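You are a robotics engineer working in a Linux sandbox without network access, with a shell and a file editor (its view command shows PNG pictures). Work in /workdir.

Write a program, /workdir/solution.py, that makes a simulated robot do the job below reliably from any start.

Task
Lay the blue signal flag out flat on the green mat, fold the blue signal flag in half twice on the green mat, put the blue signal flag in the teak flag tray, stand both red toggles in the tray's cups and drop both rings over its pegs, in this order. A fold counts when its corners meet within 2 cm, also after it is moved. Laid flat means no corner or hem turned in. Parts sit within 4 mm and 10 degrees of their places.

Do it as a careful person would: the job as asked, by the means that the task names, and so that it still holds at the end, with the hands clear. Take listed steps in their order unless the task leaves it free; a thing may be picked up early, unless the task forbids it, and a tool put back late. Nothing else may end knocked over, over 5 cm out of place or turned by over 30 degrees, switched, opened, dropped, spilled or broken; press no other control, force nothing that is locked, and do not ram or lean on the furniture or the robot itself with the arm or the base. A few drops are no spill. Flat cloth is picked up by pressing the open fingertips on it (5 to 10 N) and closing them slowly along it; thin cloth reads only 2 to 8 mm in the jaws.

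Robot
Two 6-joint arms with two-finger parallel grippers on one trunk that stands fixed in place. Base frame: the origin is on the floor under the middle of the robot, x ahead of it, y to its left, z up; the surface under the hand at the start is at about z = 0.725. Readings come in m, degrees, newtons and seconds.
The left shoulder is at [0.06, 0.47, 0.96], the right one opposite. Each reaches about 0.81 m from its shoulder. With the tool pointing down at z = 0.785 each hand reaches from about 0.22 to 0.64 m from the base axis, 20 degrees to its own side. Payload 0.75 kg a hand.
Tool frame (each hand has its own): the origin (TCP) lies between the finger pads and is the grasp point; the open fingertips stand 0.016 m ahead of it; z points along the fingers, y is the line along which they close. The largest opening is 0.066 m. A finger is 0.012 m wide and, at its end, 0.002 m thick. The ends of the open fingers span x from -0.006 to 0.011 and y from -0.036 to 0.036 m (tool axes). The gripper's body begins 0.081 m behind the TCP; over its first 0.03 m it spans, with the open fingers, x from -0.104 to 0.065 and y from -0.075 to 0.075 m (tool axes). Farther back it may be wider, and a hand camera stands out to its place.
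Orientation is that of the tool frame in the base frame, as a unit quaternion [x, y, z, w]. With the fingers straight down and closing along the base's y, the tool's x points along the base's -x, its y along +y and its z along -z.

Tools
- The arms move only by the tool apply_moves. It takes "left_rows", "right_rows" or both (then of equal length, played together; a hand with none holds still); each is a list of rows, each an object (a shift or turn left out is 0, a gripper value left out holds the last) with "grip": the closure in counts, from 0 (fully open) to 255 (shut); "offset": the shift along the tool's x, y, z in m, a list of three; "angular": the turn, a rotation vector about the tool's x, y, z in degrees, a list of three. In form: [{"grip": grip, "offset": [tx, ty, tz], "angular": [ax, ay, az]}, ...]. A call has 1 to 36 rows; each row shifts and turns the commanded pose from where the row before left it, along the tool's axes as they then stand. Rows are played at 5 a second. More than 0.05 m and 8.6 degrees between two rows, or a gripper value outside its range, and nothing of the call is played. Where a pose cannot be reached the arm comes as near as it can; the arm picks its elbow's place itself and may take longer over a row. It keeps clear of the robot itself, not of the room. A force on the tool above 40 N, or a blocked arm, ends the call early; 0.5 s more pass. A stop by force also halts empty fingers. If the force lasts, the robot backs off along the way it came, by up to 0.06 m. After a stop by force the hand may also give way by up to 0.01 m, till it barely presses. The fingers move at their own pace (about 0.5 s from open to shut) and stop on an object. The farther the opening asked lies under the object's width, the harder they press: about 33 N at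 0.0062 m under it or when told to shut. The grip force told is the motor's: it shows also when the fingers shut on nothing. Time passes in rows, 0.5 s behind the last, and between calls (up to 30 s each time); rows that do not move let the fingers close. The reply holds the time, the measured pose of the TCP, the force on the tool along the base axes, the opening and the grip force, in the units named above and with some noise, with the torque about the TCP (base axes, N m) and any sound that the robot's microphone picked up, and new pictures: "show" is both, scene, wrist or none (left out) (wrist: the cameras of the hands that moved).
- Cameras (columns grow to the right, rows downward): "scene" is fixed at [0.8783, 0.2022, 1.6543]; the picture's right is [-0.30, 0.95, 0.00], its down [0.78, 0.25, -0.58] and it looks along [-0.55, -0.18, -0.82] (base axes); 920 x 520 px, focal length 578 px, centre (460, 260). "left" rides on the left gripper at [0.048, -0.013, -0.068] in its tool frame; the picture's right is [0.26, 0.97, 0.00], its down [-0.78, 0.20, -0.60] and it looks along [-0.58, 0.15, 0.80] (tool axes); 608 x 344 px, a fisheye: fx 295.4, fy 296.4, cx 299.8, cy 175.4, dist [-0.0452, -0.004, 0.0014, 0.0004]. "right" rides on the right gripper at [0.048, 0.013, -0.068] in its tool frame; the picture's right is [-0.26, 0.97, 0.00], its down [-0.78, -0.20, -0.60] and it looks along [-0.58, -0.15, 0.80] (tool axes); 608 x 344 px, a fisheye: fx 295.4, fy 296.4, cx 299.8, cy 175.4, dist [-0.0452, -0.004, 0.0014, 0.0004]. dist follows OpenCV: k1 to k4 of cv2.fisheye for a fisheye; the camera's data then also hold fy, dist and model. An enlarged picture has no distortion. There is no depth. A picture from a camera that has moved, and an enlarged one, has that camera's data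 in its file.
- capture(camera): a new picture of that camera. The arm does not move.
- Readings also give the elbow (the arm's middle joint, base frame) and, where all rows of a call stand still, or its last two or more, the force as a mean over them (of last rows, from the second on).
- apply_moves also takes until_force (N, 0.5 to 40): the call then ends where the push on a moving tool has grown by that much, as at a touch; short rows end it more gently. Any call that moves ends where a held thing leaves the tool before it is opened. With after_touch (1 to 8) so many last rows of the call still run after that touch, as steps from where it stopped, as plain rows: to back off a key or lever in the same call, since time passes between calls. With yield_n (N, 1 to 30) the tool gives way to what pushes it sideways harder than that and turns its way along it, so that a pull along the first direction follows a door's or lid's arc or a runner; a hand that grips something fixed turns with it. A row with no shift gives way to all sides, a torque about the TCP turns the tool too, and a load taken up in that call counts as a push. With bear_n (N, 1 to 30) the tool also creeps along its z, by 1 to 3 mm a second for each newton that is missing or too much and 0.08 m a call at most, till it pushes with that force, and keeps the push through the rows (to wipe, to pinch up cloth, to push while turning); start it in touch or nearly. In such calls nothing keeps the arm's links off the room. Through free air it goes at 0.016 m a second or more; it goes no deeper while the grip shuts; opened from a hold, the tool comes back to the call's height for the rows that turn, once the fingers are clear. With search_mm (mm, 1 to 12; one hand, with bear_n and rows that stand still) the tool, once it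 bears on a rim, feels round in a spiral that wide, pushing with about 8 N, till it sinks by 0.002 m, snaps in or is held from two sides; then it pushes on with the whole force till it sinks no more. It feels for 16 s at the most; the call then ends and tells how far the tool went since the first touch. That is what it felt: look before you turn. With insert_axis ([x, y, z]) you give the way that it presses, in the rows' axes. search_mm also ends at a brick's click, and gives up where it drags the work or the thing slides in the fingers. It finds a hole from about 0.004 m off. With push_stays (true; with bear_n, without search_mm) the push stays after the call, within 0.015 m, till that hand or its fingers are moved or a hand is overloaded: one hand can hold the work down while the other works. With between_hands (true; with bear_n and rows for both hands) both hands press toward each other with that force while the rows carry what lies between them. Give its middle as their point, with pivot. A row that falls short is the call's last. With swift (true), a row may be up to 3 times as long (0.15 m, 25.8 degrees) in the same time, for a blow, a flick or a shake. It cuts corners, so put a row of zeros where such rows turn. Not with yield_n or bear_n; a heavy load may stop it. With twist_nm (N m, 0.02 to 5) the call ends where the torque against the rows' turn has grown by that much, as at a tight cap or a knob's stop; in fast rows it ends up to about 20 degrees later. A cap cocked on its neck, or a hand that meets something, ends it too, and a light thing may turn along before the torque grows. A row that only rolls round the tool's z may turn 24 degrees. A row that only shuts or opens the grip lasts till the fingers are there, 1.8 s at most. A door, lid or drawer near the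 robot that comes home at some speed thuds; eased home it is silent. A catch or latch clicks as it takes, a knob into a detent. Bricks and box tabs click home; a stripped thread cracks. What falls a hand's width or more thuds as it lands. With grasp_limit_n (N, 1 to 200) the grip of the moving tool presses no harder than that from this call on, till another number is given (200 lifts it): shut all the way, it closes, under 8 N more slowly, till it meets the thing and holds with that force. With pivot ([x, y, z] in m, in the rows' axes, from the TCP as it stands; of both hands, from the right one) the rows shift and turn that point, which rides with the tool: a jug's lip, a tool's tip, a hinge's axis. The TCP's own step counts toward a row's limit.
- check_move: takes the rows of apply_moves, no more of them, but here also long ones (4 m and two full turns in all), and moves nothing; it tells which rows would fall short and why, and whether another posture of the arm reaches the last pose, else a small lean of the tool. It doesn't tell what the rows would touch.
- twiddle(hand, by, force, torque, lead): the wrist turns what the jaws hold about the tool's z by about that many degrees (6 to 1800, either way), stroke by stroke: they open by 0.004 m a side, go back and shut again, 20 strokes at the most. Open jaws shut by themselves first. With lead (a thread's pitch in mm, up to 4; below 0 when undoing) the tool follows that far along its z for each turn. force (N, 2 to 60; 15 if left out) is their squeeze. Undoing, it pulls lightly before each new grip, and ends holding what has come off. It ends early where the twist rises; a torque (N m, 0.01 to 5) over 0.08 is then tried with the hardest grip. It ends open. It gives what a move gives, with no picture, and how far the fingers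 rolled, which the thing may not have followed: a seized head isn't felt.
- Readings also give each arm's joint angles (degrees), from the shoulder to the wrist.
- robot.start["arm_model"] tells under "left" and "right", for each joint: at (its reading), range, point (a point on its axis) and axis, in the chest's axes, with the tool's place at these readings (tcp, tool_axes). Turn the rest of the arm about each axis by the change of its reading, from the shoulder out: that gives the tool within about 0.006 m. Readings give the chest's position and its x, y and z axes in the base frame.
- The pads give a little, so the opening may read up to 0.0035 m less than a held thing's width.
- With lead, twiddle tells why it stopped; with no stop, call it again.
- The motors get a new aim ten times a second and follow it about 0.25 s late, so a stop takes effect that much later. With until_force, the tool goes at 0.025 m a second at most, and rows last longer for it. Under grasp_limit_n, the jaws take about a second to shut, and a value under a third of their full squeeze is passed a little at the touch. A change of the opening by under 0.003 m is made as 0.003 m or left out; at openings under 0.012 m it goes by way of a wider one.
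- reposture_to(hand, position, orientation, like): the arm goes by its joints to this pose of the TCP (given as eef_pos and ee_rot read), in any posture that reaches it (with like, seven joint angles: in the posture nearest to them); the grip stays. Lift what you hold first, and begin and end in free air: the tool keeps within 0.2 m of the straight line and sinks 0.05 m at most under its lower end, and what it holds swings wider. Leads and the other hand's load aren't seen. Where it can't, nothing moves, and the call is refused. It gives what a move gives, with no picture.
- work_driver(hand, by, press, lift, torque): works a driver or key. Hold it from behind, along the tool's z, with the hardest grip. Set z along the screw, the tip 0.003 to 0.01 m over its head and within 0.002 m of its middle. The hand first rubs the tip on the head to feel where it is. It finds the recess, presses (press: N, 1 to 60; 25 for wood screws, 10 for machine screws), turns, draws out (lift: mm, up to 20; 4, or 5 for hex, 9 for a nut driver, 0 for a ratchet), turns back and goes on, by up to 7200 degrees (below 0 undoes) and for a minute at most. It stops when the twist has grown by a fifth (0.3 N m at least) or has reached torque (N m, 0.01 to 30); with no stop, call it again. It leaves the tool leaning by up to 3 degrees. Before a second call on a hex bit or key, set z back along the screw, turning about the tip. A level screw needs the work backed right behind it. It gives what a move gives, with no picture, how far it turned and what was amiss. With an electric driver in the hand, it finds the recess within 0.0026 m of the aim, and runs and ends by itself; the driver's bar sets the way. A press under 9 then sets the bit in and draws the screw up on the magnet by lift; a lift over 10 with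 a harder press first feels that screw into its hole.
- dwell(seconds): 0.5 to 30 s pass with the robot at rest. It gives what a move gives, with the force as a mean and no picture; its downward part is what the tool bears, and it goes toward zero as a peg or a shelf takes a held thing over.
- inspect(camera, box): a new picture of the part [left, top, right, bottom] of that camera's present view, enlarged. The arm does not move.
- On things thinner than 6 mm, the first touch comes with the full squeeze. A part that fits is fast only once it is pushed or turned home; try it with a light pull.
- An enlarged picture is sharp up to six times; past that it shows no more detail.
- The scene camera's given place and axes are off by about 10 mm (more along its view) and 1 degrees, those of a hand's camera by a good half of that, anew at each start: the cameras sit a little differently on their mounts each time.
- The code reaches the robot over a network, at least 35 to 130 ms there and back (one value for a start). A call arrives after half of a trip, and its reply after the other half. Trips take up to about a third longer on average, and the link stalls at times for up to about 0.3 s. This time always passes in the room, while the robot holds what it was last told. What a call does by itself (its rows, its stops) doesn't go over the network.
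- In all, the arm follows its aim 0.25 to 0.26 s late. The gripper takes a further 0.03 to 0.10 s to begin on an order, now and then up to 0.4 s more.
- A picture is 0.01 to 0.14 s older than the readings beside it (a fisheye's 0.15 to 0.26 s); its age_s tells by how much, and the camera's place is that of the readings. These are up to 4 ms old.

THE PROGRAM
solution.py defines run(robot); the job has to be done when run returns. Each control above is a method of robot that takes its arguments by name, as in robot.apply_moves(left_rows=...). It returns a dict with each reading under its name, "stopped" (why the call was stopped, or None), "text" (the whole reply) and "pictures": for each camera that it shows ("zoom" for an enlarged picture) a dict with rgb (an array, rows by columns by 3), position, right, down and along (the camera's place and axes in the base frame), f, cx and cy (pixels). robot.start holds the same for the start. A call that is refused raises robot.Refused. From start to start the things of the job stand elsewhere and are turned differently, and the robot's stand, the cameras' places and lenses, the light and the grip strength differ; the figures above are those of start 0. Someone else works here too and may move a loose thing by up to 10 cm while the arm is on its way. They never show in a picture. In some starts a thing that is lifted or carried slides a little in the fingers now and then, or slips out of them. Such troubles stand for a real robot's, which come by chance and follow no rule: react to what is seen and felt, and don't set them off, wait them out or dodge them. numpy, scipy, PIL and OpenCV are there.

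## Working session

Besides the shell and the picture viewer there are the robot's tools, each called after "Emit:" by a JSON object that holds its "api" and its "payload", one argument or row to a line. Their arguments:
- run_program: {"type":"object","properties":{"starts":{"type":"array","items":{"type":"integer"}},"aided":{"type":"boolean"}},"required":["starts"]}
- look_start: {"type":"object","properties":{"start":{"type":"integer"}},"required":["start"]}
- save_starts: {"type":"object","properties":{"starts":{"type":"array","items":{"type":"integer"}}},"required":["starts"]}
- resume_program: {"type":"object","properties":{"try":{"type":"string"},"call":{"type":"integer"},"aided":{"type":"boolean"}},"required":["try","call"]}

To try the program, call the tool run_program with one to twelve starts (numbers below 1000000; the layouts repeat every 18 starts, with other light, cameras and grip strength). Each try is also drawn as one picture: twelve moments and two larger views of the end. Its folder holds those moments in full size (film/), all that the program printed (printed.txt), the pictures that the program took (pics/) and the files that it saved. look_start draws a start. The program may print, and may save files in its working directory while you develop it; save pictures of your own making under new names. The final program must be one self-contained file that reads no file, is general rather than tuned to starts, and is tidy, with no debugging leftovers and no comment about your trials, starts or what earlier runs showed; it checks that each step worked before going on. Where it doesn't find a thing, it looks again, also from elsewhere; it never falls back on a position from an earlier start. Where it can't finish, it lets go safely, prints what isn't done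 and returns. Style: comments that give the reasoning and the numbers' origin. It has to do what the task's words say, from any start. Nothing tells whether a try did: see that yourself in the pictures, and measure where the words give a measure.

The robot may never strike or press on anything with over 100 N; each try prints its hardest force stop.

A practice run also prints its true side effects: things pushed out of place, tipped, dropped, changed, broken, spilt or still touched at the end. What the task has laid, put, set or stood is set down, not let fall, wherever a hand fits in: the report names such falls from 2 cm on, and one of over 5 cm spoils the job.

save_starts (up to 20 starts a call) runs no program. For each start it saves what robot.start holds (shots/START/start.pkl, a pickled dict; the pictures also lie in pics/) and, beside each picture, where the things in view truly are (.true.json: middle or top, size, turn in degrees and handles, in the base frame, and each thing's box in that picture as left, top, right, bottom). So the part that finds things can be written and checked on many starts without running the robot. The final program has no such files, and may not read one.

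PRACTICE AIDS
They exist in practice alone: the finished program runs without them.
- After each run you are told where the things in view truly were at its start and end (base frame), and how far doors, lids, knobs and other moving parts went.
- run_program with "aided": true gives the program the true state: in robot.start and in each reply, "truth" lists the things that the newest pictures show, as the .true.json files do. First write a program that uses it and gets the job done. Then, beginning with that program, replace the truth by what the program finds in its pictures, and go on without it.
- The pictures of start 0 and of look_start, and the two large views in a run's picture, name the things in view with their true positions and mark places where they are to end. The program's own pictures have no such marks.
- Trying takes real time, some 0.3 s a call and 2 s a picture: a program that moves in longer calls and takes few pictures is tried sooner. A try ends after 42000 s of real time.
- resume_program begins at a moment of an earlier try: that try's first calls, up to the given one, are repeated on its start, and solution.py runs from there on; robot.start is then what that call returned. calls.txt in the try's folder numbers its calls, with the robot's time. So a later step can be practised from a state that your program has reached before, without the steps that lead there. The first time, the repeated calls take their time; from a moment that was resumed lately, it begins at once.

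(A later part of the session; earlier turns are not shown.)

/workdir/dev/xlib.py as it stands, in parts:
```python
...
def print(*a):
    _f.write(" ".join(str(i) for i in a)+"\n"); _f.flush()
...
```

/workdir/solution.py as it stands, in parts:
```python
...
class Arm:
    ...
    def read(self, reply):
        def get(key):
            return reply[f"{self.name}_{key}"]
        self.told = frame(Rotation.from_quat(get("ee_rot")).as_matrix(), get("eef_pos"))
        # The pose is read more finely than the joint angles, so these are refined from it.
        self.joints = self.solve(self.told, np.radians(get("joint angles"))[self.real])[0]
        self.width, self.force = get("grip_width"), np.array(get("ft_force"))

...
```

```bash
cd /workdir && cat src/25_clear.py src/40_touch.py src/45_flag_sight.py
```

```text
# ---------------------------------------------------------------- reach and clearance

REACH = 0.588                          # the longest stretch of an arm that still leaves it nimble
PLATFORM = np.array([0.18, 0.835])     # front and top of the robot's own platform, as pictured
# The hand as boxes (low corner, high corner) in tool axes, measured in pictures:
# rail, body and wrist, stalk, the box on it, and the camera.
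HAND_BOXES = np.array([
    [[-0.028, -0.076, -0.100], [0.028, 0.076, -0.074]],
    [[-0.030, -0.028, -0.225], [0.030, 0.028, -0.074]],
    [[-0.070, -0.020, -0.140], [-0.030, 0.020, -0.100]],
    [[-0.110, -0.026, -0.138], [-0.064, 0.026, -0.094]],
    [[0.028, -0.026, -0.094], [0.063, 0.026, -0.066]]])


def finger_points(opening):
    """Points along the edges of both fingers, which widen and thicken from tip to root."""
    return np.array([[0.0025 + sx * (0.006 + 0.022 * s), sy * (opening / 2 + t * (0.002 + 0.025 * s)),
                      TIP - 0.075 * s]
                     for s in np.linspace(0, 1, 9) for sx in (-1, 1) for sy in (-1, 1) for t in (0, 1)])


BODY_POINTS = np.array([low + share * (high - low) for low, high in HAND_BOXES
                        for share in itertools.product(np.linspace(0, 1, 4), repeat=3)])


def platform_gap(T):
    p = apply(T, BODY_POINTS)
    return np.maximum(p[:, 0] - PLATFORM[0], p[:, 2] - PLATFORM[1]).min()


def hand_gap(A, B):
    """The least distance between the bodies of two hands."""
    def one_way(T):
        p = apply(T, BODY_POINTS)[:, None]
        out = np.maximum(HAND_BOXES[:, 0] - p, p - HAND_BOXES[:, 1])
        return np.linalg.norm(np.maximum(out, 0), axis=-1).min()
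    return min(one_way(inverse(A) @ B), one_way(inverse(B) @ A))
# ---------------------------------------------------------------- handling cloth

def lifted(poses, height):
    return {arm: shifted(T, UP * height) for arm, T in poses.items()}


def tilted(R, way, degrees):
    """Tool axes turned so that the top of the hand leans the given way."""
    return turn(np.cross(UP, way) * np.radians(degrees)) @ R


def rolled(T, angle):
    """The pose with the line between its fingertips so many radians off level."""
    axis = unit(np.cross(T[:3, 1], UP))
    return tips_at(tips_of(T), turn(axis * (angle - np.arcsin(T[2, 1]))) @ T[:3, :3])


def resting(T):
    """The pose raised so that the lowest edge of leaning fingertips is where their middle was."""
    return shifted(T, -UP * min(x * T[2, 0] for x in (-0.0035, 0.0085)))


def press(rig, goals, force, openings, within=0.002, clear=0.014):
    """Set the fingertips down on their goals, aiming from so far above, and bear on them."""
    goals = {arm: resting(T) for arm, T in goals.items()}
    rig.move(lifted(goals, clear + 0.02), 0.2, jaws=openings)
    rig.move(lifted(goals, clear), 0.06, free=False)
    rig.settle(lifted(goals, clear), within, tries=2, level=True)
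    rig.move(lifted(goals, 0.0005), 0.04, free=False)
    bear(rig, list(goals), force)


def bear(rig, arms, force):
    """Push straight down until each hand feels this force."""
    asked = {arm: force for arm in arms}
    for _ in range(4):
        rig.run({arm: [arm.joints] * 2 for arm in arms}, rest=1,
                push={arm: -UP * f for arm, f in asked.items()})
        # On the way down the joints' friction adds about 2 N to the reading.
        felt = {arm: arm.force[2] - 2.0 for arm in arms}
        if all(-0.2 < f / force - 1 < 0.7 for f in felt.values()):
            return
        asked = {arm: np.clip(asked[arm] + 0.5 * (force - felt[arm]), 0.6 * force, 1.6 * force)
                 for arm in arms}


def let_up(rig, arms):
    """Take the push off first, so that the fingertips rise without plucking at the cloth."""
    rig.run({arm: [arm.joints] * 2 for arm in arms}, push={arm: -UP for arm in arms})
    rig.move({arm: [shifted(arm.pose, UP * h) for h in (0.004, 0.008, 0.035)] for arm in arms}, 0.1)


def levelling(arm, slope):
    """The command that gives the line between the fingertips this slope, by the wrist alone."""
    T, axes, _ = arm.chain(arm.joints + arm.offsets)
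    step = np.linalg.solve(axes[3:].T, (slope - np.arcsin(T[2, 1])) * unit(np.cross(T[:3, 1], UP)))
    lead = step + STICTION[3:] * np.clip(step / 0.003, -1, 1)
    return np.r_[arm.command[:3], (arm.joints + arm.bend(arm.joints, arm.push))[3:] + lead]


def stroke(rig, goals, force, stages, within=0.002, clear=0.014):
    """Bear on the cloth with both fingertips and slide them through stages of openings.

    Half a degree of slope would lift one fingertip off the cloth, so it is
    corrected between the stages. Each stage lists the openings of its rows.
    """
    slopes = {arm: np.arcsin(T[2, 1]) for arm, T in goals.items()}
    press(rig, goals, force, {arm: stages[arm][0][0] for arm in goals}, within, clear)
    for stage in zip(*(stages[arm] for arm in goals)):
        for _ in range(3):
            reply = rig.play({arm: [levelling(arm, slopes[arm])] * len(stage[0]) for arm in goals},
                             {arm: 255 * (1 - np.array(w) / JAW) for arm, w in zip(goals, stage)})
            dbg('stroke', rig, goals, slopes)
            if not reply["stopped"]:
                break
            # Cloth that creeps under the pads can read as a slip, which ends the call and the push.
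            for arm in goals:
                arm.push = np.zeros(3)
            stage = [w[-1:] for w in stage]
            bear(rig, list(goals), force)


def dipped(T, way, dip, opening):
    """The pose with the fingertip on the given side lower than the other one by dip."""
    return rolled(T, -dip / opening * np.sign(T[:3, 1] @ way))


def drag(rig, goals, force, speed=0.05):
    """Slide the bearing fingertips to new places; the cloth goes with them."""
    ways = {arm: (tips_of(T) - tips_of(arm.pose)) * [1, 1, 0] for arm, T in goals.items()}
    # The cloth's friction on the mat is about half of the push.
    push = {arm: force * (0.5 * d / (np.linalg.norm(d) + 0.004) - UP) for arm, d in ways.items()}
    rig.move({arm: tips_at(at(tips_of(T), tips_of(arm.pose)[2]), T[:3, :3])
              for arm, T in goals.items()}, speed, push=push)


def lay_down(rig, poses, way, sweep):
    """Let go of a hem that was carried this way, and brush it on so that it falls forward."""
    opening = 0.012
    # The front finger stays where it is; the one behind steps back.
    poses = {arm: shifted(T, -T[:3, 1] * np.sign(T[:3, 1] @ way) * opening / 2)
             for arm, T in poses.items()}
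    rig.move(poses, 0.04, jaws={arm: opening for arm in poses}, rest=1)
    dbg('state', rig, 'open', list(poses))
    paths = {}
    for arm, T in poses.items():
        tilt = np.degrees(np.arcsin(T[:3, 2] @ -way))
        for upright in (0.7 * tilt, tilt, tilt + 10, tilt + 20):
            end = tips_at(at(tips_of(T) + way * sweep, TABLE + 0.014), tilted(T[:3, :3], way, -upright))
            if platform_gap(end) > 0.012 and arm.stretch(end) < REACH:
                break
        paths[arm] = [end, shifted(end, UP * 0.04)]
    rig.move(paths, 0.06)
# ---------------------------------------------------------------- seeing the flag

FLAG = np.array([0.300, 0.378])    # depth and width of the spread flag, measured
HOIST = 0.024                      # width of the white strip along its left hem
# The corners' order: near left, near right, far right, far left.
DIAGONALS = np.array([[-1, 1, 0], [-1, -1, 0], [1, -1, 0], [1, 1, 0]])


class Border:
    """Where the flag ends in a picture: points on the table, with outward normals.

    White is much like the grey table, so it counts as flag only on a given mat.
    """

    def __init__(self, view, middle, half, step, mat=None):
        plan = Plan(view, middle, half, TABLE + 0.001, step)
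        rgb = smooth(plan.rgb)
        cloth, green = is_blue(rgb), is_green(rgb)
        if mat is not None and green.any():
            white = ~green & (rgb.min(2) > 0.95 * np.median(rgb[green, 1]))
            cloth = closed(cloth | white & mat.covers(plan.points, 0.003), 3)
        cloth = sum(blobs(opened(cloth, 1), 3e-4 / step ** 2), np.zeros(cloth.shape))
        p, n = edges(smooth(255 * cloth, 1.5), 20)
        inside, outside = (sample(rgb, p + n * d / step) for d in (0.005, -0.005))
        # Where the black robot lies outside, it only hides the flag.
        free = is_green(outside) | (outside[:, 0] > 0.6 * inside[:, 2])
        self.points = plan.world(p[free]) * [1, 1, 0] + TABLE * UP
        self.normals = np.c_[-n[free], np.zeros(free.sum())]
        self.step = step

    def extreme(self, way):
        return self.points[np.argmax(self.points @ way)] if len(self.points) else None

    def hem(self, start, along, out, length, within):
        """The hem that runs about so from start, as (point, direction), or None."""
        s, d = (self.points - start) @ along, (self.points - start) @ out
        keep = (self.normals @ out > 0.85) & (s > 0.005) & (s < length) & (np.abs(d) < within)
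        s, d = s[keep], d[keep]
        if len(s) < 5:
            return None
        # Of all slopes up to 11 degrees, take the line that has most points within 1.5 mm.
        offsets = np.sort(d - np.linspace(-0.2, 0.2, 21)[:, None] * s)
        votes = np.array([np.searchsorted(o, o + 0.003) - np.arange(len(o)) for o in offsets])
        i, j = np.unravel_index(np.argmax(votes), votes.shape)
        on = np.abs(d - (i - 10) * 0.02 * s - offsets[i, j] - 0.0015) < 0.002
        if on.sum() * self.step < max(0.012, 0.2 * length):
            return None
        s, d = s[on], d[on]
        # A short piece tells little about the slope, which then stays as expected.
        slope = np.mean((s - s.mean()) * d) / (s.var() + 0.008 ** 2)
        return start + (d.mean() - slope * s.mean()) * out, unit(along + slope * out)


class Corner:
    """A corner of the flag, with the directions in which its side hem and cross hem leave it."""

    def __init__(self, point, along, inward):
        self.point, self.along, self.inward = at(point, TABLE), unit(along), unit(inward)

    def spot(self, along, inward, height=0.0):
        return self.point + along * self.along + inward * self.inward + height * UP

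    def seen(self, view, within=0.025, lengths=(0.1, 0.1)):
        """This corner as the picture shows it, where the lines of its hems cross; or None.

        A curled tip misleads, so the lines are better than the tip itself.
        """
        strip = HOIST if self.inward[1] < 0 else 0.0
        border = Border(view, self.spot(0.04, 0.04 + strip), 0.1, 0.0007)
        start = self.spot(0, strip)
        side = border.hem(start, self.along, -self.inward, lengths[0], within)
        cross = border.hem(start, self.inward, -self.along, lengths[1], within)
        if side is None or cross is None:
            return None
        steps = np.linalg.solve(np.c_[side[1], -cross[1]][:2], (cross[0] - side[0])[:2])
        return Corner(side[0] + steps[0] * side[1] - strip * cross[1], side[1], cross[1])

    def upper(self, view):
        """Where an upper layer's corner lies inside this one, as (along, inward), or None.

        The cut edge of a side hem shows as a hairline: pale on blue, and blue on white.
        """
        white = self.inward[1] < 0
        s, d = np.meshgrid(np.arange(-0.004, 0.06, 0.0002),
                           np.arange(-0.004, HOIST - 0.006 if white else 0.022, 0.0002))
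        points = self.spot(s[..., None], d[..., None], 0.003)
        rgb = smooth(sample(view.rgb, view.pixels(points)), 0.8)
        r, g, b = channels(rgb)
        tint = (b - r) / b if white else r / b
        ground = cv2.morphologyEx(tint, cv2.MORPH_OPEN, disc(4))
        if white:
            cloth = (ground < 0.15) & ~is_green(rgb) & (g > 0.5 * np.percentile(g, 90))
        else:
            cloth = (ground < 0.5) & (b > 0.5 * np.percentile(b, 90))
        hair = (tint - ground > 0.045) & ~grown(~closed(cloth, 3), 4)
        lines = [part & hair for part in blobs(grown(hair, 3))]
        lines = [line for line in lines if np.hypot(np.ptp(s[line]), np.ptp(d[line])) > 0.007]
        if not lines:
            return None
        line = np.any(lines, axis=0)
        end = line & (s < s[line].min() + 0.001)
        return np.array([s[end].min(), d[end].mean()])


def corners_from(points):
    """The four corners of a quadrilateral, given as points in the usual order."""
    return [Corner(points[i], points[3 - i] - points[i], points[i ^ 1] - points[i]) for i in range(4)]


def rough_flag(rig, mat):
    """The flag's corners from the scene camera, as its farthest points along the diagonals."""
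    border = Border(rig.look(rig.scene), (0.48, 0.0), np.array([0.29, 0.48]), 0.002, mat)
    if len(border.points) < 100:
        return None
    return corners_from([border.extreme(way) for way in DIAGONALS])
```

```bash
cd /workdir && cat src/46_tray_sight.py src/50_tray.py src/60_flag.py
```

```text
# ---------------------------------------------------------------- seeing rigid things

class Outline:
    """The rim of a mask in a picture, as points where its rays meet the table."""

    def __init__(self, view, mask, is_ground, depth=0.0):
        """Only those rims count behind which the mask goes on for the given depth."""
        p, n = edges(smooth(255 * mask, 1.2), 25)
        size = np.array(mask.shape[::-1])
        keep = np.all((p > 5) & (p < size - 6), axis=1) & is_ground(sample(smooth(view.rgb), p - 4 * n))
        points = view.on_level(p, TABLE)
        if depth:
            along = unit(view.on_level(p + n[:, ::-1] * [-1, 1], TABLE) - points)
            keep &= sample(mask * 1.0, view.pixels(points + depth * np.cross(UP, along))) > 0.5
        self.points = points[keep][::2, :2]
        self.eye = view.eye

    def misses(self, body):
        """How far each point lies outside the shadow that a convex body casts from the camera."""
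        shadow = self.eye + (body - self.eye) * ((TABLE - self.eye[2]) / (body[:, 2:] - self.eye[2]))
        hull = shadow[cv2.convexHull(shadow[:, :2].astype(np.float32), returnPoints=False)[:, 0], :2]
        normals = unit((np.roll(hull, -1, 0) - hull)[:, ::-1] * [1, -1])
        return (self.points @ normals.T - np.sum(hull * normals, 1)).max(1)


def fit_body(outlines, body, guess, scales):
    """The numbers for which body(numbers) fits the outlines, and the share of points that agree."""
    def misses(x):
        return np.concatenate([o.misses(body(x)) for o in outlines])
    x = np.array(guess, float)
    if len(misses(x)) < 15:
        return x, 0.0
    for scale in scales:
        x = least_squares(misses, x, loss="cauchy", f_scale=scale, x_scale="jac", max_nfev=25).x
    return x, np.mean(np.abs(misses(x)) < 2 * scales[-1])


def box_corners(low, high):
    return np.array(list(itertools.product(*zip(low, high))), float)


class Tray:
    """The tray's place: middle x, y and turn. Its axes are ahead (away from its ledge) and left.

    All its measures were taken from close pictures.
    """
    BODY = np.vstack([box_corners([-0.0925, -0.125, 0], [0.1425, 0.125, 0.032]),
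                      box_corners([-0.1425, -0.123, 0], [-0.0925, 0.123, 0.006])])
    FLOOR = 0.006                  # the top of its floor and of its ledge
    INSIDE = np.array([0.025, 0.0, FLOOR])
    HALF_INSIDE = np.array([0.1115, 0.119])
    CUPS = np.array([[-0.1155, 0.033, 0.022], [-0.1155, 0.093, 0.022]])
    PEGS = np.array([[-0.1155, -0.093, 0.030], [-0.1155, -0.033, 0.030]])

    def __init__(self, place):
        self.place = np.array(place, float)
        self.pose = frame(turn(UP * self.place[2]), at(self.place, TABLE))
        self.yaw = np.degrees(self.place[2])

    def world(self, points):
        return apply(self.pose, points)

    def seen(self, views):
        """The tray as these pictures show it near this place, or None."""
        def is_ground(rgb):
            return ~is_wood(rgb) & (is_green(rgb) | (rgb.min(-1) > 70))
        outlines = []
        for view in views:
            wood = opened(closed(is_wood(smooth(view.rgb)), 2), 2)
            # The table has a wooden rim too, but that is narrower than 35 mm.
            outline = Outline(view, wood, is_ground, 0.035)
            outline.points = outline.points[np.abs(outline.misses(self.world(self.BODY))) < 0.11]
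            outlines.append(outline)
        place, share = fit_body(outlines, lambda x: Tray(x).world(self.BODY), self.place,
                                (0.03, 0.008, 0.002))
        return Tray(place) if share > 0.45 else None


def wooden_things(view):
    """The plan points of each wooden thing on the table, the largest first."""
    plan = Plan(view, (0.47, 0.0), np.array([0.28, 0.6]), TABLE + 0.01, 0.003)
    wood = opened(closed(is_wood(smooth(plan.rgb)), 2), 6)
    return [plan.points[part] for part in blobs(wood, 600)]


def rough_tray(view):
    things = wooden_things(view)
    # The tray covers 0.07 m2, four times as much as the board.
    if not things or len(things[0]) * 0.003 ** 2 < 0.027:
        return None
    middle, _, angle = cv2.minAreaRect(things[0][:, :2].astype(np.float32))
    return Tray([*middle, np.radians(wrapped(angle, 90))]).seen([view])
# ---------------------------------------------------------------- moving the tray

def resting_place(arm):
    """Out of the other hand's way and out of the scene camera's view of the mat."""
    return tips_at([0.29, arm.side * 0.36, TABLE + 0.16], attitude(0, 0))


def lookout(arm, target, distance, yaw, lean=0.0):
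    """The pose from which the hand camera sees the target just clear of the fingertips."""
    sight = unit([-0.30, arm.side * 0.12, 0.95])
    for tilt in range(0, 40, 3):
        R = tilted(attitude(yaw, lean), -heading(arm.outward(target)), tilt)
        T = frame(R, target - R @ (sight * distance + [0.048, -arm.side * 0.013, -0.068]))
        if arm.stretch(T) < REACH - 0.02:
            break
    return T


class TrayKeeper:
    """Knows where the tray is, slides it aside for the work and brings it back afterwards."""

    def __init__(self, rig):
        self.rig, self.tray = rig, None
        self.moved = np.zeros(3)       # by the robot; what others do to it is theirs to answer for

    def find(self, closely=True):
        """Look for the tray afresh, and refine what the scene camera shows by the right hand's."""
        rig, arm = self.rig, self.rig.right
        scene = rig.look(rig.scene)
        tray = rough_tray(scene) or self.tray
        if tray is None or closely:
            places = [(0.4, -0.33), (0.4, -0.45)] if tray is None else [tray.world([-0.03, 0, 0])] * 2
            for place, yaw in zip(places, (0, 60)):
                view = rig.peer({arm: lookout(arm, at(place, TABLE), 0.3, yaw, -5)}, jaws={arm: JAW})[arm]
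                dbg('keep', rig, 'tray', view)
                guess = tray or rough_tray(view)
                found = guess and (guess.seen([scene, view]) or guess.seen([view]))
                if found:
                    break
            else:
                raise Trouble("the tray is not to be found")
            tray = found
        self.tray = tray
        dbg('tray', rig, tray)
        return tray

    def slide(self, change):
        """Take the tray by its right wall and change its place (x, y, turn) by so much."""
        rig, arm = self.rig, self.rig.right
        for _ in range(3):
            before = self.tray
            grasps = [tips_at(tray.world([0.02, -0.122, 0.016]), attitude(tray.yaw))
                      for tray in (before, Tray(before.place + change))]
            rig.travel({arm: shifted(grasps[0], UP * 0.03)}, jaws={arm: 0.03})
            rig.move({arm: grasps[0]}, 0.06)
            rig.hold([arm], 3, jaws={arm: 0})
            dbg('arm', rig, 'wall', arm)
            # The wall is 6 mm thick.
            if arm.width > 0.002:
                rig.move({arm: grasps[1]}, 0.07)
            dbg('arm', rig, 'slid', arm)
            rig.hold([arm], 2, jaws={arm: 0.024})
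            self.tray = Tray(before.place + change)
            done = self.find().place - before.place
            self.moved, change = self.moved + done, change - done
            if np.linalg.norm(change[:2]) < 0.018 and abs(change[2]) < np.radians(12):
                return
        raise Trouble("the tray does not slide as it should")

    def make_room(self, near, right):
        """Clear the flag's place, given by its near and right hems, and the way to the pegs."""
        corners = self.tray.world(Tray.BODY)
        rim = np.linspace(corners[:, None], corners[None], 12).reshape(-1, 3)
        # Beside the near corners the tilted right hand needs 75 mm, elsewhere 30 mm do.
        gaps = np.where(rim[:, 0] < near + 0.13, 0.075, 0.03)
        aside = min(0.0, np.min(right - gaps - rim[:, 1]))
        # Over a peg the hand camera has to stay 25 mm clear of the robot's platform.
        sockets = self.tray.world(np.vstack([Tray.CUPS, Tray.PEGS]))
        ahead = max(0.0, PLATFORM[0] + 0.088 - sockets[:, 0].min())
        if np.hypot(ahead, aside) > 0.008:
            self.slide(np.array([ahead, aside - 0.005 * (aside < 0), 0.0]))

    def put_back(self):
        if np.linalg.norm(self.moved[:2]) > 0.025 or abs(self.moved[2]) > np.radians(15):
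            self.find()
            self.slide(-self.moved)
# ---------------------------------------------------------------- spreading the flag

AHEAD, LEFT = np.array([1.0, 0.0, 0.0]), np.array([0.0, 1.0, 0.0])
TUNE = dict()


def choose_place(rig, mat):
    """Where to spread the flag, as (near hem, middle line): on the mat and clear of the board."""
    things = wooden_things(rig.look(rig.scene))
    board = [part[:, 1].min() for part in things if part[:, 1].min() > mat.place[1]]
    clutter = min(board, default=mat.place[1] + MAT[1] / 2) - 0.012
    room = (MAT - FLAG) / 2 - 0.008
    # Both hands reach best near the robot's middle line.
    middle = min(np.clip(0.0, mat.place[1] - room[1], mat.place[1] + room[1]), clutter - FLAG[1] / 2)
    near = mat.place[0] - FLAG[0] / 2
    return np.array([np.clip(0.27, near - room[0], near + room[0]), max(middle, mat.place[1] - room[1])])


def view_sides(rig, corners):
    """Each hand's picture of its side of the flag."""
    hems = {rig.left: (corners[0], corners[3]), rig.right: (corners[1], corners[2])}
    return rig.peer({arm: lookout(arm, (a.spot(0.02, 0.05) + b.spot(0, 0.05)) / 2, 0.28, -arm.side * 100)
                     for arm, (a, b) in hems.items()}, jaws={arm: JAW for arm in hems})


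def shortfalls(corners):
    """How much shorter than the flag's own its left, near, right and far hems measure."""
    points = np.array([corner.point for corner in corners])
    return np.tile(FLAG, 2) - np.linalg.norm(points - np.roll(points, 1, 0), axis=1)


def survey(rig, mat, corners):
    """Look at the flag from both sides: its outermost points, or its corners if it lies flat."""
    views = view_sides(rig, corners)
    dbg('keep', rig, 'sides', *views.values())
    middle = np.mean([c.point for c in corners], axis=0)
    borders = {arm: Border(view, middle + LEFT * arm.side * 0.13, np.array([0.24, 0.16]), 0.001, mat)
               for arm, view in views.items()}
    sides = [rig.left, rig.right, rig.right, rig.left]
    tips = [borders[arm].extreme(way) for arm, way in zip(sides, DIAGONALS)]
    if any(tip is None for tip in tips):
        return None, False
    outer = corners_from(tips)
    # Off the mat the white strip is not told from the table, hence the wide search.
    exact = [corner.seen(views[arm], 0.04, (0.14, 0.08)) for corner, arm in zip(outer, sides)]
    dbg('corners', rig, 'outer', outer)
    dbg('corners', rig, 'exact', exact)
    # A corner that is turned in would leave a gap; one that only curls up moves 12 mm at most.
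    whole = all(corner is None or np.linalg.norm(tip - corner.point) < 0.016 or not mat.covers(corner.point, 0.006)
                for tip, corner in zip(tips, exact))
    best = corners_from([tip if corner is None else corner.point for tip, corner in zip(tips, exact)])
    if whole and np.all(np.abs(shortfalls(best)) < [0.012, 0.02, 0.012, 0.02]):
        return best, True
    return outer, False


def spread(rig, corners, place, station):
    """Press on both side hems and draw them to where they belong.

    The station counts from the near corners, or back from the far ones if it is negative.
    """
    force, goals, ends = 6.0, {}, {}
    pair = corners[:2] if station > 0 else corners[:1:-1]
    # On the left the finger has to stay on the white strip, clear of the pleats.
    for arm, corner, inset in zip(rig.arms, pair, (0.012, 0.02)):
        corner.inward = -arm.side * np.sign(station) * np.cross(UP, corner.along)
        goals[arm] = tips_at(corner.spot(abs(station), inset), attitude(bearing(corner.inward), 15))
    rig.travel(lifted(goals, 0.05), 0.05)
    press(rig, goals, force, {arm: JAW for arm in goals}, 0.004, 0.008)
    for arm, corner in zip(rig.arms, pair):
        inset = (tips_of(arm.pose) - corner.point) @ corner.inward
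        # The hands run on by about 6 mm. Taut cloth would rise in a ridge between them.
        y = place[1] + arm.side * (FLAG[1] / 2 - TUNE.get('slack', 0.0095) - inset)
        ends[arm] = tips_at([place[0] + 0.004 + station % FLAG[0], y, TABLE], attitude(-arm.side * 90, 15))
    drag(rig, ends, force)
    let_up(rig, rig.arms)
    return corners_from([at(place + [FLAG[0] / 2, 0] + way[:2] * FLAG / 2, TABLE) for way in DIAGONALS])


def lay_flat(rig, mat, place):
    """Bring the flag to lie flat at the place, and return its corners."""
    corners = None
    for attempt in range(7):
        flat = False
        if corners:
            corners, flat = survey(rig, mat, corners)
        if not corners:
            rig.travel({arm: resting_place(arm) for arm in rig.arms})
            corners = rough_flag(rig, mat)
            if corners:
                corners, flat = survey(rig, mat, corners)
        dbg('state', rig, f'flat={flat}', [])
        if not corners:
            continue
        middle = np.mean([corner.point for corner in corners], axis=0)[:2]
        if flat and np.abs(middle - place - [FLAG[0] / 2, 0]).max() < 0.02:
            return corners
        left, near, right, far = shortfalls(corners)
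        if min(near, far) > 0.04 or flat:
            station = 0.135
        elif max(left, right) > 0.012:
            # A ruck across the flag comes out when the hem that lies farther off its place is drawn there.
            station = -0.05 if middle[0] < place[0] + FLAG[0] / 2 else 0.05
        else:
            station = 0.07 if near > far else -0.07
        dbg('log', 'station', station, mm(shortfalls(corners)))
        corners = spread(rig, corners, place, station)
    raise Trouble("the flag does not lie flat")


def view_layers(rig, corners):
    """Measure these corners of the doubled flag; returns them, and where the upper ones lie inside."""
    views = rig.peer({arm: tips_at(c.spot(0.015, 0.0, 0.062), attitude(bearing(c.inward), 12))
                      for arm, c in corners.items()}, 0.05, jaws={arm: JAW for arm in corners})
    seen, gaps = {}, {}
    for arm, corner in corners.items():
        seen[arm] = corner = corner.seen(views[arm], lengths=(0.08, 0.07))
        dbg('keep', rig, 'layers', views[arm])
        if corner is None:
            return None, None
        zoom = rig.close_up(arm, views[arm], [corner.spot(s, d) for s in (-0.01, 0.06) for d in (-0.01, 0.03)])
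        dbg('keep', rig, 'layersz', zoom)
        gaps[arm] = corner.upper(zoom)
        dbg('upper', rig, arm, corner, gaps[arm])
    return seen, gaps


def even_hems(rig, corners):
    """Where the upper corner has fallen short, draw the two layers together between the fingertips."""
    for attempt in range(3):
        corners, gaps = view_layers(rig, corners)
        if corners is None:
            raise Trouble("the corners of the first fold are not where they were laid")
        short = {arm: gap for arm, gap in gaps.items() if gap is not None and gap[0] > 0.009}
        if not short or attempt == 2:
            return corners, gaps
        goals, stages = {}, {}
        count = int(np.ceil(min(max(gap[0] for gap in short.values()), 0.03) / 0.009))
        for arm, gap in short.items():
            corner, opening = corners[arm], np.clip(gap[0] + 0.017, 0.03, 0.06)
            T = tips_at(corner.spot(0.002 + opening / 2, gap[1] + 0.010), attitude(bearing(corner.inward)))
            goals[arm] = dipped(T, -corner.along, 0.0005, opening)
            stages[arm] = [[opening - min(gap[0] - 0.002, 0.03) * i / count] for i in range(count + 1)]
        stroke(rig, goals, 8.0, stages, 0.0015, 0.018)
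        let_up(rig, list(goals))
        dbg('state', rig, 'micro', list(goals))


def stow(rig, keeper, end):
    """Pinch the folded flag at its second fold and draw it over the rim into the tray."""
    arm = rig.right
    middle = end.spot(0.075, 0.09)
    view = rig.peer({arm: lookout(arm, end.spot(0.04, 0.13), 0.24, 0)}, jaws={arm: JAW})[arm]
    dbg('keep', rig, 'bundle', view)
    border = Border(view, middle, 0.2, 0.001)
    # The fold is a roll whose outermost line lies about 20 mm above the mat.
    points = view.eye + (border.points - view.eye) * (1 - 0.02 / (view.eye[2] - TABLE))
    points = points[(np.abs(points[:, 0] - middle[0]) < 0.04) & (border.normals[:, 1] < -0.8)]
    points = points[points[:, 1] < middle[1]]
    if len(points) < 10:
        raise Trouble("the folded flag is not where it was laid")
    edge = at((middle[0], np.percentile(points[:, 1], 20)), TABLE)
    dbg('log', 'edge', edge, end.point)
    opening = 0.044
    T = dipped(tips_at(edge + LEFT * (0.032 - opening / 2), attitude(0, 10)), -LEFT, 0.0007, opening)
    rig.travel({arm: shifted(T, UP * 0.07)}, 0.07, jaws={arm: opening})
    stroke(rig, {arm: T}, 5.0, {arm: [[opening], [0.032, 0.02, 0, 0, 0]]}, 0.003, 0.04)
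    dbg('state', rig, '3shut', [arm])
    dbg('wrist', rig, '3shut', arm)
    if arm.width < 0.002:
        raise Trouble("the folded flag does not come up")
    tray, height = keeper.tray, TUNE['carry']

    def hand(left, height, tilt):
        point = tray.world(Tray.INSIDE * [1, 0, 0] + [0, left, height])
        return tips_at(point, tilted(attitude(tray.yaw, 10), -tray.pose[:3, 1], tilt))

    first = tips_at(tips_of(T) + UP * 0.04, tilted(T[:3, :3], -LEFT, 10))
    path = [first, hand(0.16, height, 25), hand(0.06, height, 20), hand(-0.073, 0.04, 5), hand(-0.073, 0.018, 5)]
    rig.move({arm: path}, 0.08)
    dbg('state', rig, '3in', [arm])
    rig.hold([arm], 2, jaws={arm: 0.03})
    view = rig.peer({arm: lookout(arm, tray.world([-0.03, 0, 0]), 0.28, tray.yaw, -5)}, jaws={arm: JAW})[arm]
    dbg('keep', rig, 'stowed', view)
    dbg('state', rig, 'TRAY', [arm])
```

```bash
cd /workdir && cat dev/devtools.py dev/build.py dev/fake.py; cat src/30_calib.py
```

```text
import pickle, os, time, traceback
np.set_printoptions(suppress=True,linewidth=200,precision=4)
_f=open("log.txt","w")
def log(*a):
    _f.write(" ".join(str(i) for i in a)+"\n"); _f.flush()
def thing(r,name): return [t for t in r.get('truth',[]) if t['name']==name]
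def logflag(rig,tag=''):
    f=thing(rig.reply,'blue signal flag')
    if f: f=f[0]; log('   flag',tag,f['own_corners'],'open',f['lies_open'],'top',f['top_z'])
    return f
def logarm(rig,tag,goals=None):
    for a in goals or rig.arms:
        log(f"{tag:9s}{a.name[0]} t{rig.reply['t']:.1f} tip",tips_of(a.pose).round(4),'err',((tips_of(a.pose)-tips_of(goals[a]))*1000).round(1) if goals else '','F',a.force,'w',a.width,rig.reply[a.name+'_grasp_force'],rig.reply['stopped'] or '')
def save_cal(rig,mat,name='cal.pkl'):
    pickle.dump(dict(bal=[c.balance for c in [rig.scene]+rig.arms],fingers=[a.fingers for a in rig.arms],mat=mat.place,scene=rig.scene.mount,arms={a.name:(a.offsets,a.mount,a.command,a.grip) for a in rig.arms}),open(name,'wb'))
def load_cal(rig,name,cmd=False):
    d=pickle.load(open(name,'rb')); rig.scene.mount=d['scene']
    for c,b in zip([rig.scene]+rig.arms,d['bal']): c.balance=b
    for a,f in zip(rig.arms,d['fingers']): a.fingers=f
    for a in rig.arms:
        a.offsets,a.mount=d['arms'][a.name][:2]
        if cmd: a.command,a.grip=d['arms'][a.name][2:]
    return Mat(*d['mat'])

_n=[0]
def snap(rig,tag,c=(0.42,0.02),half=0.26,z=TABLE):
    P=rig.scene_view.pixels(np.array([[c[0]+a*half*0.8,c[1]+b*half,z] for a in(-1,1) for b in(-1,1)]))
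    v=rig.look(rig.scene,np.r_[np.maximum(P.min(0),0),np.minimum(P.max(0),[919,519])])
    keep(v,tag); return v
def keep(v,tag):
    _n[0]+=1; cv2.imwrite(f's{_n[0]:02d}_{tag}.jpg',np.clip(v.rgb[...,::-1],0,255).astype(np.uint8))
START=int(os.getcwd().split('start')[-1].split('_')[0])
VIEWS=[]; DEV=dict(off=np.zeros(2))
def pack(v): return dict(rgb=np.clip(v.rgb,0,255).astype(np.uint8),focal=v.focal,centre=v.centre,dist=v.dist,pose=v.pose,who=v.owner.name,tool=getattr(v.owner,'pose',None),width=getattr(v.owner,'width',None))
def mm(x): return (np.asarray(x)*1000).round().astype(int).tolist()
def truth(rig,name='blue signal flag'):
    if rig.reply.get('truth'): DEV['truth']=rig.reply['truth']
    return [t for t in DEV.get('truth',[]) if t['name']==name]
def true_corners(rig):
    f=truth(rig); return np.array(f[0]['own_corners'])+np.r_[DEV['off'],0] if f else None
def dbg(kind,*a):
    if kind=='log': return log('  ',*a)
    rig=a[0]; t=f"t{rig.reply['t']:.0f}"
    if kind=='state':
        C=true_corners(rig); s=''
        if C is not None:
            f=truth(rig)[0]; D=np.linalg.norm(C[:,None]-C,axis=2)*1000
            s=f"C {mm(C-UP*TABLE)} d03 {D[0,3]:.0f} d12 {D[1,2]:.0f} MAX {D.max():.0f} open {f['lies_open']} top {f['top_z']}".replace(', ',',')
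        log(f"S {a[1]:8s}",t,*[f"{x.name[0]}{mm(tips_of(x.pose)-UP*TABLE)}w{x.width*1000:.1f}".replace(', ',',') for x in a[2]],s,(rig.reply['stopped'] or '')[:50])
    elif kind=='stroke': log('     stroke',*[f"{x.name[0]} {np.degrees(np.arcsin(x.pose[2,1])-a[2][x]):.2f} z{(tips_of(x.pose)[2]-TABLE)*1000:.1f} F{x.force[2]:.0f} w{x.width*1000:.1f} |" for x in a[1]],(rig.reply['stopped'] or '')[:50])
    elif kind=='keep':
        truth(rig)
        for v in a[2:]: keep(v,a[1]+v.owner.name[0]); VIEWS.append((a[1],pack(v),DEV.get('truth'),DEV['off']))
    elif kind=='zoom': dbg('keep',rig,a[1],rig.look(a[2],(120,0,480,220)))
    elif kind=='wrist': dbg('keep',rig,a[1],rig.look(a[2]))
    elif kind=='corners':
        C=true_corners(rig)
        log('   V',a[1],*[None if c is None else mm((c.point-(0 if C is None else C[i]))[:2]) for i,c in enumerate(a[2])])
    elif kind=='upper':
        C=true_corners(rig); arm,c,g=a[1:]; i=0 if c.inward[1]<0 else 1
        log('   V upper',arm.name[0],None if g is None else mm(g),'' if C is None else f"true {mm([(C[3-i]-c.point)@c.along,(C[3-i]-c.point)@c.inward])} corner err {mm((c.point-C[i])[:2])}")
    elif kind=='tray':
        T=truth(rig,'teak flag tray'); log('   V tray',t,mm(a[1].place[:2]),round(a[1].yaw,1),'' if not T else f"err {mm(a[1].place[:2]-T[0]['centre'][:2]-DEV['off'])} {a[1].yaw-T[0]['yaw']-90:.1f}")
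    elif kind=='arm': x=a[2]; log(f"   A {a[1]:8s}",t,x.name[0],((tips_of(x.pose)-UP*TABLE)*1000).round(1),f"w{x.width*1000:.1f}",'F',x.force,(rig.reply['stopped'] or '')[:60],*a[3:])
    elif kind in globals(): globals()[kind](*a)
def begin(robot):
    """fresh start or resumed try"""
    path=f'/workdir/dev/cal/{START}.pkl'
    if robot.start['t']>1:
        s0=pickle.load(open('/workdir/shots/0/start.pkl','rb'))
        for k in ('arm_model','chest axes','chest position'): robot.start.setdefault(k,s0[k])
    rig=Rig(robot)
    if os.path.exists(path) and (robot.start['t']>1 or DEV.get('cached',True)):
        mat=load_cal(rig,path)
        for x in rig.arms: x.grip=255*(1-x.width/JAW)
    else:
        mat=calibrate(rig); save_cal(rig,mat)
    import json
    T=json.load(open(f'/workdir/shots/{START%18}/pics/000_scene.true.json'))['things']
    DEV['off']=mat.place[:2]-[t for t in T if t['name']=='green mat'][0]['top'][:2]
    return rig,mat
def guarded(f):
    def run(robot):
        try: f(robot)
        except Trouble as e: log('TROUBLE',e); print('TROUBLE',e)
        except Exception: log(traceback.format_exc()); print('CRASH')
        finally: pickle.dump(VIEWS,open('views.pkl','wb'))
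    return run
"""build.py [experiment.py ...]: solution.py = src/*.py (+ dev helpers + experiment); without arguments dbg() lines are dropped"""
import sys,glob,re
s='\n\n'.join(open(f).read() for f in sorted(glob.glob('/workdir/src/*.py')))
clean=re.sub(r'(?m)^ *dbg\(.*\n','',s)
open('/workdir/dev/sol.py','w').write(clean)
if len(sys.argv)>1: s+='\n\n'+open('/workdir/dev/devtools.py').read()+'\n\n'+'\n\n'.join(open(f).read() for f in sys.argv[1:])
else: s=clean
open('/workdir/solution.py','w').write(s)
compile(s,'solution.py','exec')
"""A kinematic stand-in for syntax/reach checks: replays pictures, moves perfectly."""
import pickle,sys,os,numpy as np,json
from scipy.spatial.transform import Rotation as Rot
class Fake:
    class Refused(Exception): pass
    def __init__(s,start):
        s.start=pickle.load(open(f'/workdir/shots/{start}/start.pkl','rb')); s.start['truth']=json.load(open(f'/workdir/shots/{start}/pics/000_scene.true.json'))['things']; s.r=dict(s.start)
    def apply_moves(s,**k):
        r=dict(s.r)
        for h in('left','right'):
            p=np.array(r[h+'_eef_pos']);R=Rot.from_quat(r[h+'_ee_rot']);rows=k.get(h+'_rows',[]); assert len(rows)<=36
            for w in rows:
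                assert np.linalg.norm(w['offset'])<=0.05*(3 if k.get('swift') else 1) and np.linalg.norm(w['angular'])<=8.6*(3 if k.get('swift') else 1) and 0<=w.get('grip',0)<=255,w
                p=p+R.apply(w['offset']);R=R*Rot.from_rotvec(w['angular'],degrees=True); r['t']+=0.2/len([x for x in k if x.endswith('rows')])
                a=s.arms[h]; q,ok=a.solve(s.S.frame(R.as_matrix(),p),np.radians(r[h+'_joint angles'])[a.real]); 
                if not ok: print('unreachable',h,p)
                J=np.zeros(7);J[a.real]=np.degrees(q);r[h+'_joint angles']=J
                if 'grip' in w: r[h+'_grip_width']=0.066*(1-w['grip']/255)
            r[h+'_eef_pos']=p;r[h+'_ee_rot']=R.as_quat(); r[h+'_ft_force']=[0,0,s.arms[h].felt]
        r['t']+=0.5; s.r=r; return r
    def capture(s,camera): return s.r
    def inspect(s,camera,box): return {'pictures':{'zoom':s.start['pictures'][camera]}}
if __name__=='__main__':
    st=int(sys.argv[1]); d=f'/tmp/fake_start{st}'; os.makedirs(d,exist_ok=True); os.chdir(d); sys.path.insert(0,'/workdir')
    import solution as S
    f=Fake(st%18); f.S=S; f.arms={h:S.Arm(h,f.start) for h in('left','right')}
    for a in f.arms.values(): a.felt=0
    S.STIFFNESS=S.STIFFNESS*1e4; S.STICTION=S.STICTION*1e-3; S.bear=lambda *a:None
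    def cal(rig):
        for a in rig.arms: a.fingers=None
        return S.Mat(*f.start['truth'][1]['top'][:2],0)
    S.FAKE=True; S.calibrate=cal; S.load_cal=lambda rig,*a,**k: cal(rig); S.run(f); print('t',f.r['t'])
# ---------------------------------------------------------------- calibration on the mat

# The corner of each open fingertip that is nearest to the hand camera, in tool axes.
TIP_CORNERS = np.array([[0.0085, -0.0334, TIP], [0.0085, 0.0334, TIP]])


class Mat:
    """The mat's rectangle: middle x, y and turn. Its axes are ahead and to the left."""

    def __init__(self, x, y, yaw):
        self.place = np.array([x, y, yaw], float)

    @property
    def pose(self):
        return frame(turn(UP * self.place[2]), at(self.place, TABLE))

    @property
    def corners(self):
        signs = np.array([[-1, -1], [1, -1], [1, 1], [-1, 1]])
        return apply(self.pose, np.c_[signs * MAT / 2, np.zeros(4)])

    def covers(self, points, margin=0.0):
        return np.all(np.abs(apply(inverse(self.pose), points)[..., :2]) < MAT / 2 - margin, axis=-1)


def find_mat(view):
    """The mat as the smallest rectangle round its green, or None."""
    plan = Plan(view, (0.5, 0.0), np.array([0.35, 0.6]), TABLE, 0.003)
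    rgb = smooth(plan.rgb)
    parts = blobs(closed(opened(is_green(rgb), 1) | is_blue(rgb), 3))
    if not parts:
        return None
    green = plan.points[parts[0] & is_green(rgb)][:, :2].astype(np.float32)
    if len(green) < 1000:
        return None
    middle, size, angle = cv2.minAreaRect(green)
    if np.abs(np.sort(size) - MAT).max() > 0.06:
        return None
    return Mat(*middle, np.radians(wrapped(angle + (90 if size[0] > size[1] else 0), 180)))


class MatEdges:
    """The points of one picture where green borders on the grey table."""

    def __init__(self, view):
        self.view = view
        rgb = smooth(view.rgb)
        p, n = edges(rgb[..., 0] + rgb[..., 2], 5)
        inside, outside = sample(rgb, p - 3.5 * n) + 1, sample(rgb, p + 3.5 * n) + 1
        # The table is 1.44 times as bright as the mat in green, and a further 1.23 and
        # 1.19 times in red and blue, whatever the camera's colour cast.
        gain = outside / inside
        gain[:, ::2] /= gain[:, 1:2]
        keep = np.all(np.abs(gain - [1.24, 1.46, 1.19]) < [0.11, 0.22, 0.08], axis=1)
        self.p, self.n, self.table = p[keep][::3], n[keep][::3], outside[keep][::3]
        self.rays = view.own_rays(self.p)
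        self.side = np.full(len(self.p), -1)

    def angles(self, corners):
        """The angle by which each point's ray misses each side of the mat."""
        a = apply(inverse(self.view.pose), corners)
        return self.rays @ unit(np.cross(a, np.roll(a, -1, 0))).T

    def match(self, corners, tolerance):
        """Give each point the side of the mat that it runs along, if it is near enough."""
        here, out, along = (self.view.on_level(self.p + d, TABLE)
                            for d in (0, self.n, self.n[:, ::-1] * [-1, 1]))
        sides = np.roll(corners, -1, 0) - corners
        reach = (here @ sides.T - np.sum(corners * sides, 1)) / np.sum(sides ** 2, 1)
        fits = ((np.abs(unit(along - here) @ unit(sides).T) > 0.93) & (np.abs(reach - 0.5) < 0.6)
                & ((out - here) @ np.cross(sides, UP).T > 0))
        miss = np.where(fits, np.abs(self.angles(corners)), np.inf)
        self.side = np.where(miss.min(1, initial=np.inf) < tolerance, miss.argmin(1), -1)

    def misses(self, corners):
        used = self.side >= 0
        return self.angles(corners)[used, self.side[used]] * 300       # in pixels of a hand camera


def fit_line(points):
    """A line through 2-D points as (normal, offset)."""
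    middle = points.mean(0)
    normal = np.linalg.svd(points - middle, full_matrices=False)[2][1]
    return normal, normal @ middle


def find_fingertips(views):
    """Pixels of the two fingertip corners, and the mask of the open fingers.

    Over pictures from several poses only the fingers stay black throughout.
    """
    value = smooth(np.max([v.rgb for v in views], axis=0).max(2), 0.8)
    dark, light = np.percentile(value, 15), np.percentile(value[:100, 200:400], 10)
    black = value < (dark + light) / 2
    rim, normal = edges(value, 8)
    rim = rim[sample(value, rim - 3 * normal) < (dark + light) / 2]
    tips = []
    # The fingers reach in from both sides; their corners are the extremes up and inward.
    for inward, columns in ((1, slice(120, 300)), (-1, slice(300, 490))):
        window = np.zeros_like(black)
        window[:, columns] = opened(black, 1)[:, columns]
        fingers = blobs(window, 2000)
        if not fingers:
            return None, black
        p = np.argwhere(fingers[0])[:, ::-1]
        way = unit([0.6 * inward, -1])
        corner = p[np.argmax(p @ way)]
        off = rim - corner
        near = np.abs(np.linalg.norm(off, axis=1) - 9) < 5
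        flank = off @ [way[1], -way[0]] > 0
        if min(np.sum(near & flank), np.sum(near & ~flank)) < 5:
            return None, black
        normals, offsets = zip(fit_line(rim[near & flank]), fit_line(rim[near & ~flank]))
        tips.append(np.linalg.solve(normals, offsets))
    return np.array(tips), black


def adjust(rig, mat, seen, fingertips):
    """Fit the mat's place, the joint offsets and the camera mounts to all that was seen."""
    # Each unknown with how far it is expected to be off (m and radians); the
    # figures for joints and mounts follow the robot's data sheet.
    hand_mount = [0.012] * 3 + [0.006] * 3
    unknowns = [(mat, "place", [1.0] * 3), (rig.scene, "mount", [0.02] * 3 + [0.012] * 3)]
    for arm in rig.arms:
        unknowns += [(arm, "offsets", [0.015] * 3 + [0.04] * 3), (arm, "mount", hand_mount)]
    spread = np.concatenate([s for _, _, s in unknowns])
    guess = np.r_[mat.place, np.zeros(len(spread) - 3)]

    def misses(x):
        rest = x * spread + guess
        for owner, name, s in unknowns:
            setattr(owner, name, rest[:len(s)])
            rest = rest[len(s):]
        corners, out = mat.corners, [x]
        for e in seen:
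            e.view.place()
            # Play in the joints moves a whole picture, so its points count as a few only.
            out.append(e.misses(corners) * 0.5)
        for view, tool, pixels in fingertips:
            camera = inverse(tool) @ view.told @ nudge(view.owner.mount)
            ahead = unit(apply(inverse(camera), TIP_CORNERS))
            out.append(np.tile((ahead - view.own_rays(pixels)).ravel() * 300, 4))
        return np.concatenate(out)

    x = (np.concatenate([getattr(o, n) for o, n, _ in unknowns]) - guess) / spread
    for tolerance in (0.16, 0.06, 0.02, 0.008):
        misses(x)
        for e in seen:
            e.match(mat.corners, tolerance)
        x = least_squares(misses, x, loss="soft_l1", x_scale="jac", max_nfev=12).x
    misses(x)


# Poses from which the left hand looks at the mat (the right one mirrors them):
# x, y from the mat's middle line, z, yaw, lean, roll. They differ in every joint,
# so that each joint's offset shows, and they span the places where the hand works.
CALIBRATION_POSES = [
    (0.32, 0.17, 1.00, -10, -15, 0),
    (0.29, 0.16, 0.85, 20, -5, -15),
    (0.30, 0.20, 0.84, -40, 20, 5),
    (0.42, 0.18, 0.85, -125, 0, 0),
    (0.42, 0.21, 0.96, -95, -10, -10),
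    (0.45, 0.36, 0.90, -115, 5, 15),
    (0.30, 0.38, 0.85, -65, 10, -10),
]


def calibrate(rig):
    """Find the mat, and with it the true poses of both hands and of all cameras."""
    scene = View(rig.robot.start["pictures"]["scene"], rig.scene)
    mat = find_mat(scene)
    seen, fingertips = [MatEdges(scene)], []
    for x, y, z, yaw, lean, roll in CALIBRATION_POSES:
        # Where the mat lies on the other arm's side, a hand does not follow it all the way.
        poses = {arm: frame(attitude(arm.side * yaw, lean, arm.side * roll),
                            [x, arm.side * (y + max(arm.side * mat.place[1], -0.03)), z]) for arm in rig.arms}
        reply = rig.move(poses, 0.23, rest=2, show="wrist")
        seen += [MatEdges(View(reply["pictures"][arm.name], arm, arm.joints)) for arm in rig.arms]
    for arm in rig.arms:
        views = [e.view for e in seen if e.view.owner is arm]
        pixels, arm.fingers = find_fingertips(views)
        fingertips.append((views[-1], arm.told, pixels))
    adjust(rig, mat, seen, fingertips)
    for camera in [rig.scene] + rig.arms:
        table = np.vstack([e.table[e.side >= 0] for e in seen if e.view.owner is camera])
        camera.balance = np.median(table[:, 1:2] / table, axis=0)
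    return mat
```

```bash
cd /workdir && python3 dev/build.py dev/y3.py && python3 - <<'E'
import ast,builtins,sys
src=open('/workdir/solution.py').read()
t=ast.parse(src)
# crude undefined-name check
defined=set(dir(builtins))
for n in ast.walk(t):
    if isinstance(n,(ast.FunctionDef,ast.ClassDef)): defined.add(n.name)
    elif isinstance(n,ast.Name) and isinstance(n.ctx,ast.Store): defined.add(n.id)
    elif isinstance(n,ast.arg): defined.add(n.arg)
    elif isinstance(n,ast.alias): defined.add((n.asname or n.name).split('.')[0])
    elif isinstance(n,ast.ExceptHandler) and n.name: defined.add(n.name)
print({n.id for n in ast.walk(t) if isinstance(n,ast.Name) and n.id not in defined})
E
cat > dev/lint.py <<'E'
"""scope-aware undefined-name and unused-definition check"""
import symtable,builtins,sys,ast,collections
f=sys.argv[1] if len(sys.argv)>1 else '/workdir/solution.py'
src=open(f).read(); top=symtable.symtable(src,f,'exec')
g={s.get_name() for s in top.get_symbols() if s.is_assigned() or s.is_imported() or s.is_namespace()}|set(dir(builtins))
def walk(t):
    for s in t.get_symbols():
        if s.is_referenced() and s.is_global() and s.get_name() not in g: print('UNDEFINED',s.get_name(),'in',t.get_name(),t.get_lineno())
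    for c in t.get_children(): walk(c)
walk(top)
if '-u' in sys.argv:
    tree=ast.parse(src); used=collections.Counter()
    for n in ast.walk(tree):
        if isinstance(n,ast.Name) and isinstance(n.ctx,ast.Load): used[n.id]+=1
        if isinstance(n,ast.Attribute) and isinstance(n.ctx,ast.Load): used[n.attr]+=1
    for n in ast.walk(tree):
        if isinstance(n,(ast.FunctionDef,ast.ClassDef)) and not used[n.name] and not n.name.startswith('__'): print('unused',n.name)
        if isinstance(n,ast.Name) and isinstance(n.ctx,ast.Store) and not used[n.id] and n.id!='_': print('unused var',n.id,n.lineno)
    print('long lines',[i+1 for i,l in enumerate(src.split('\n')) if len(l)>110])
E
python3 dev/lint.py
```

```text
set()
```

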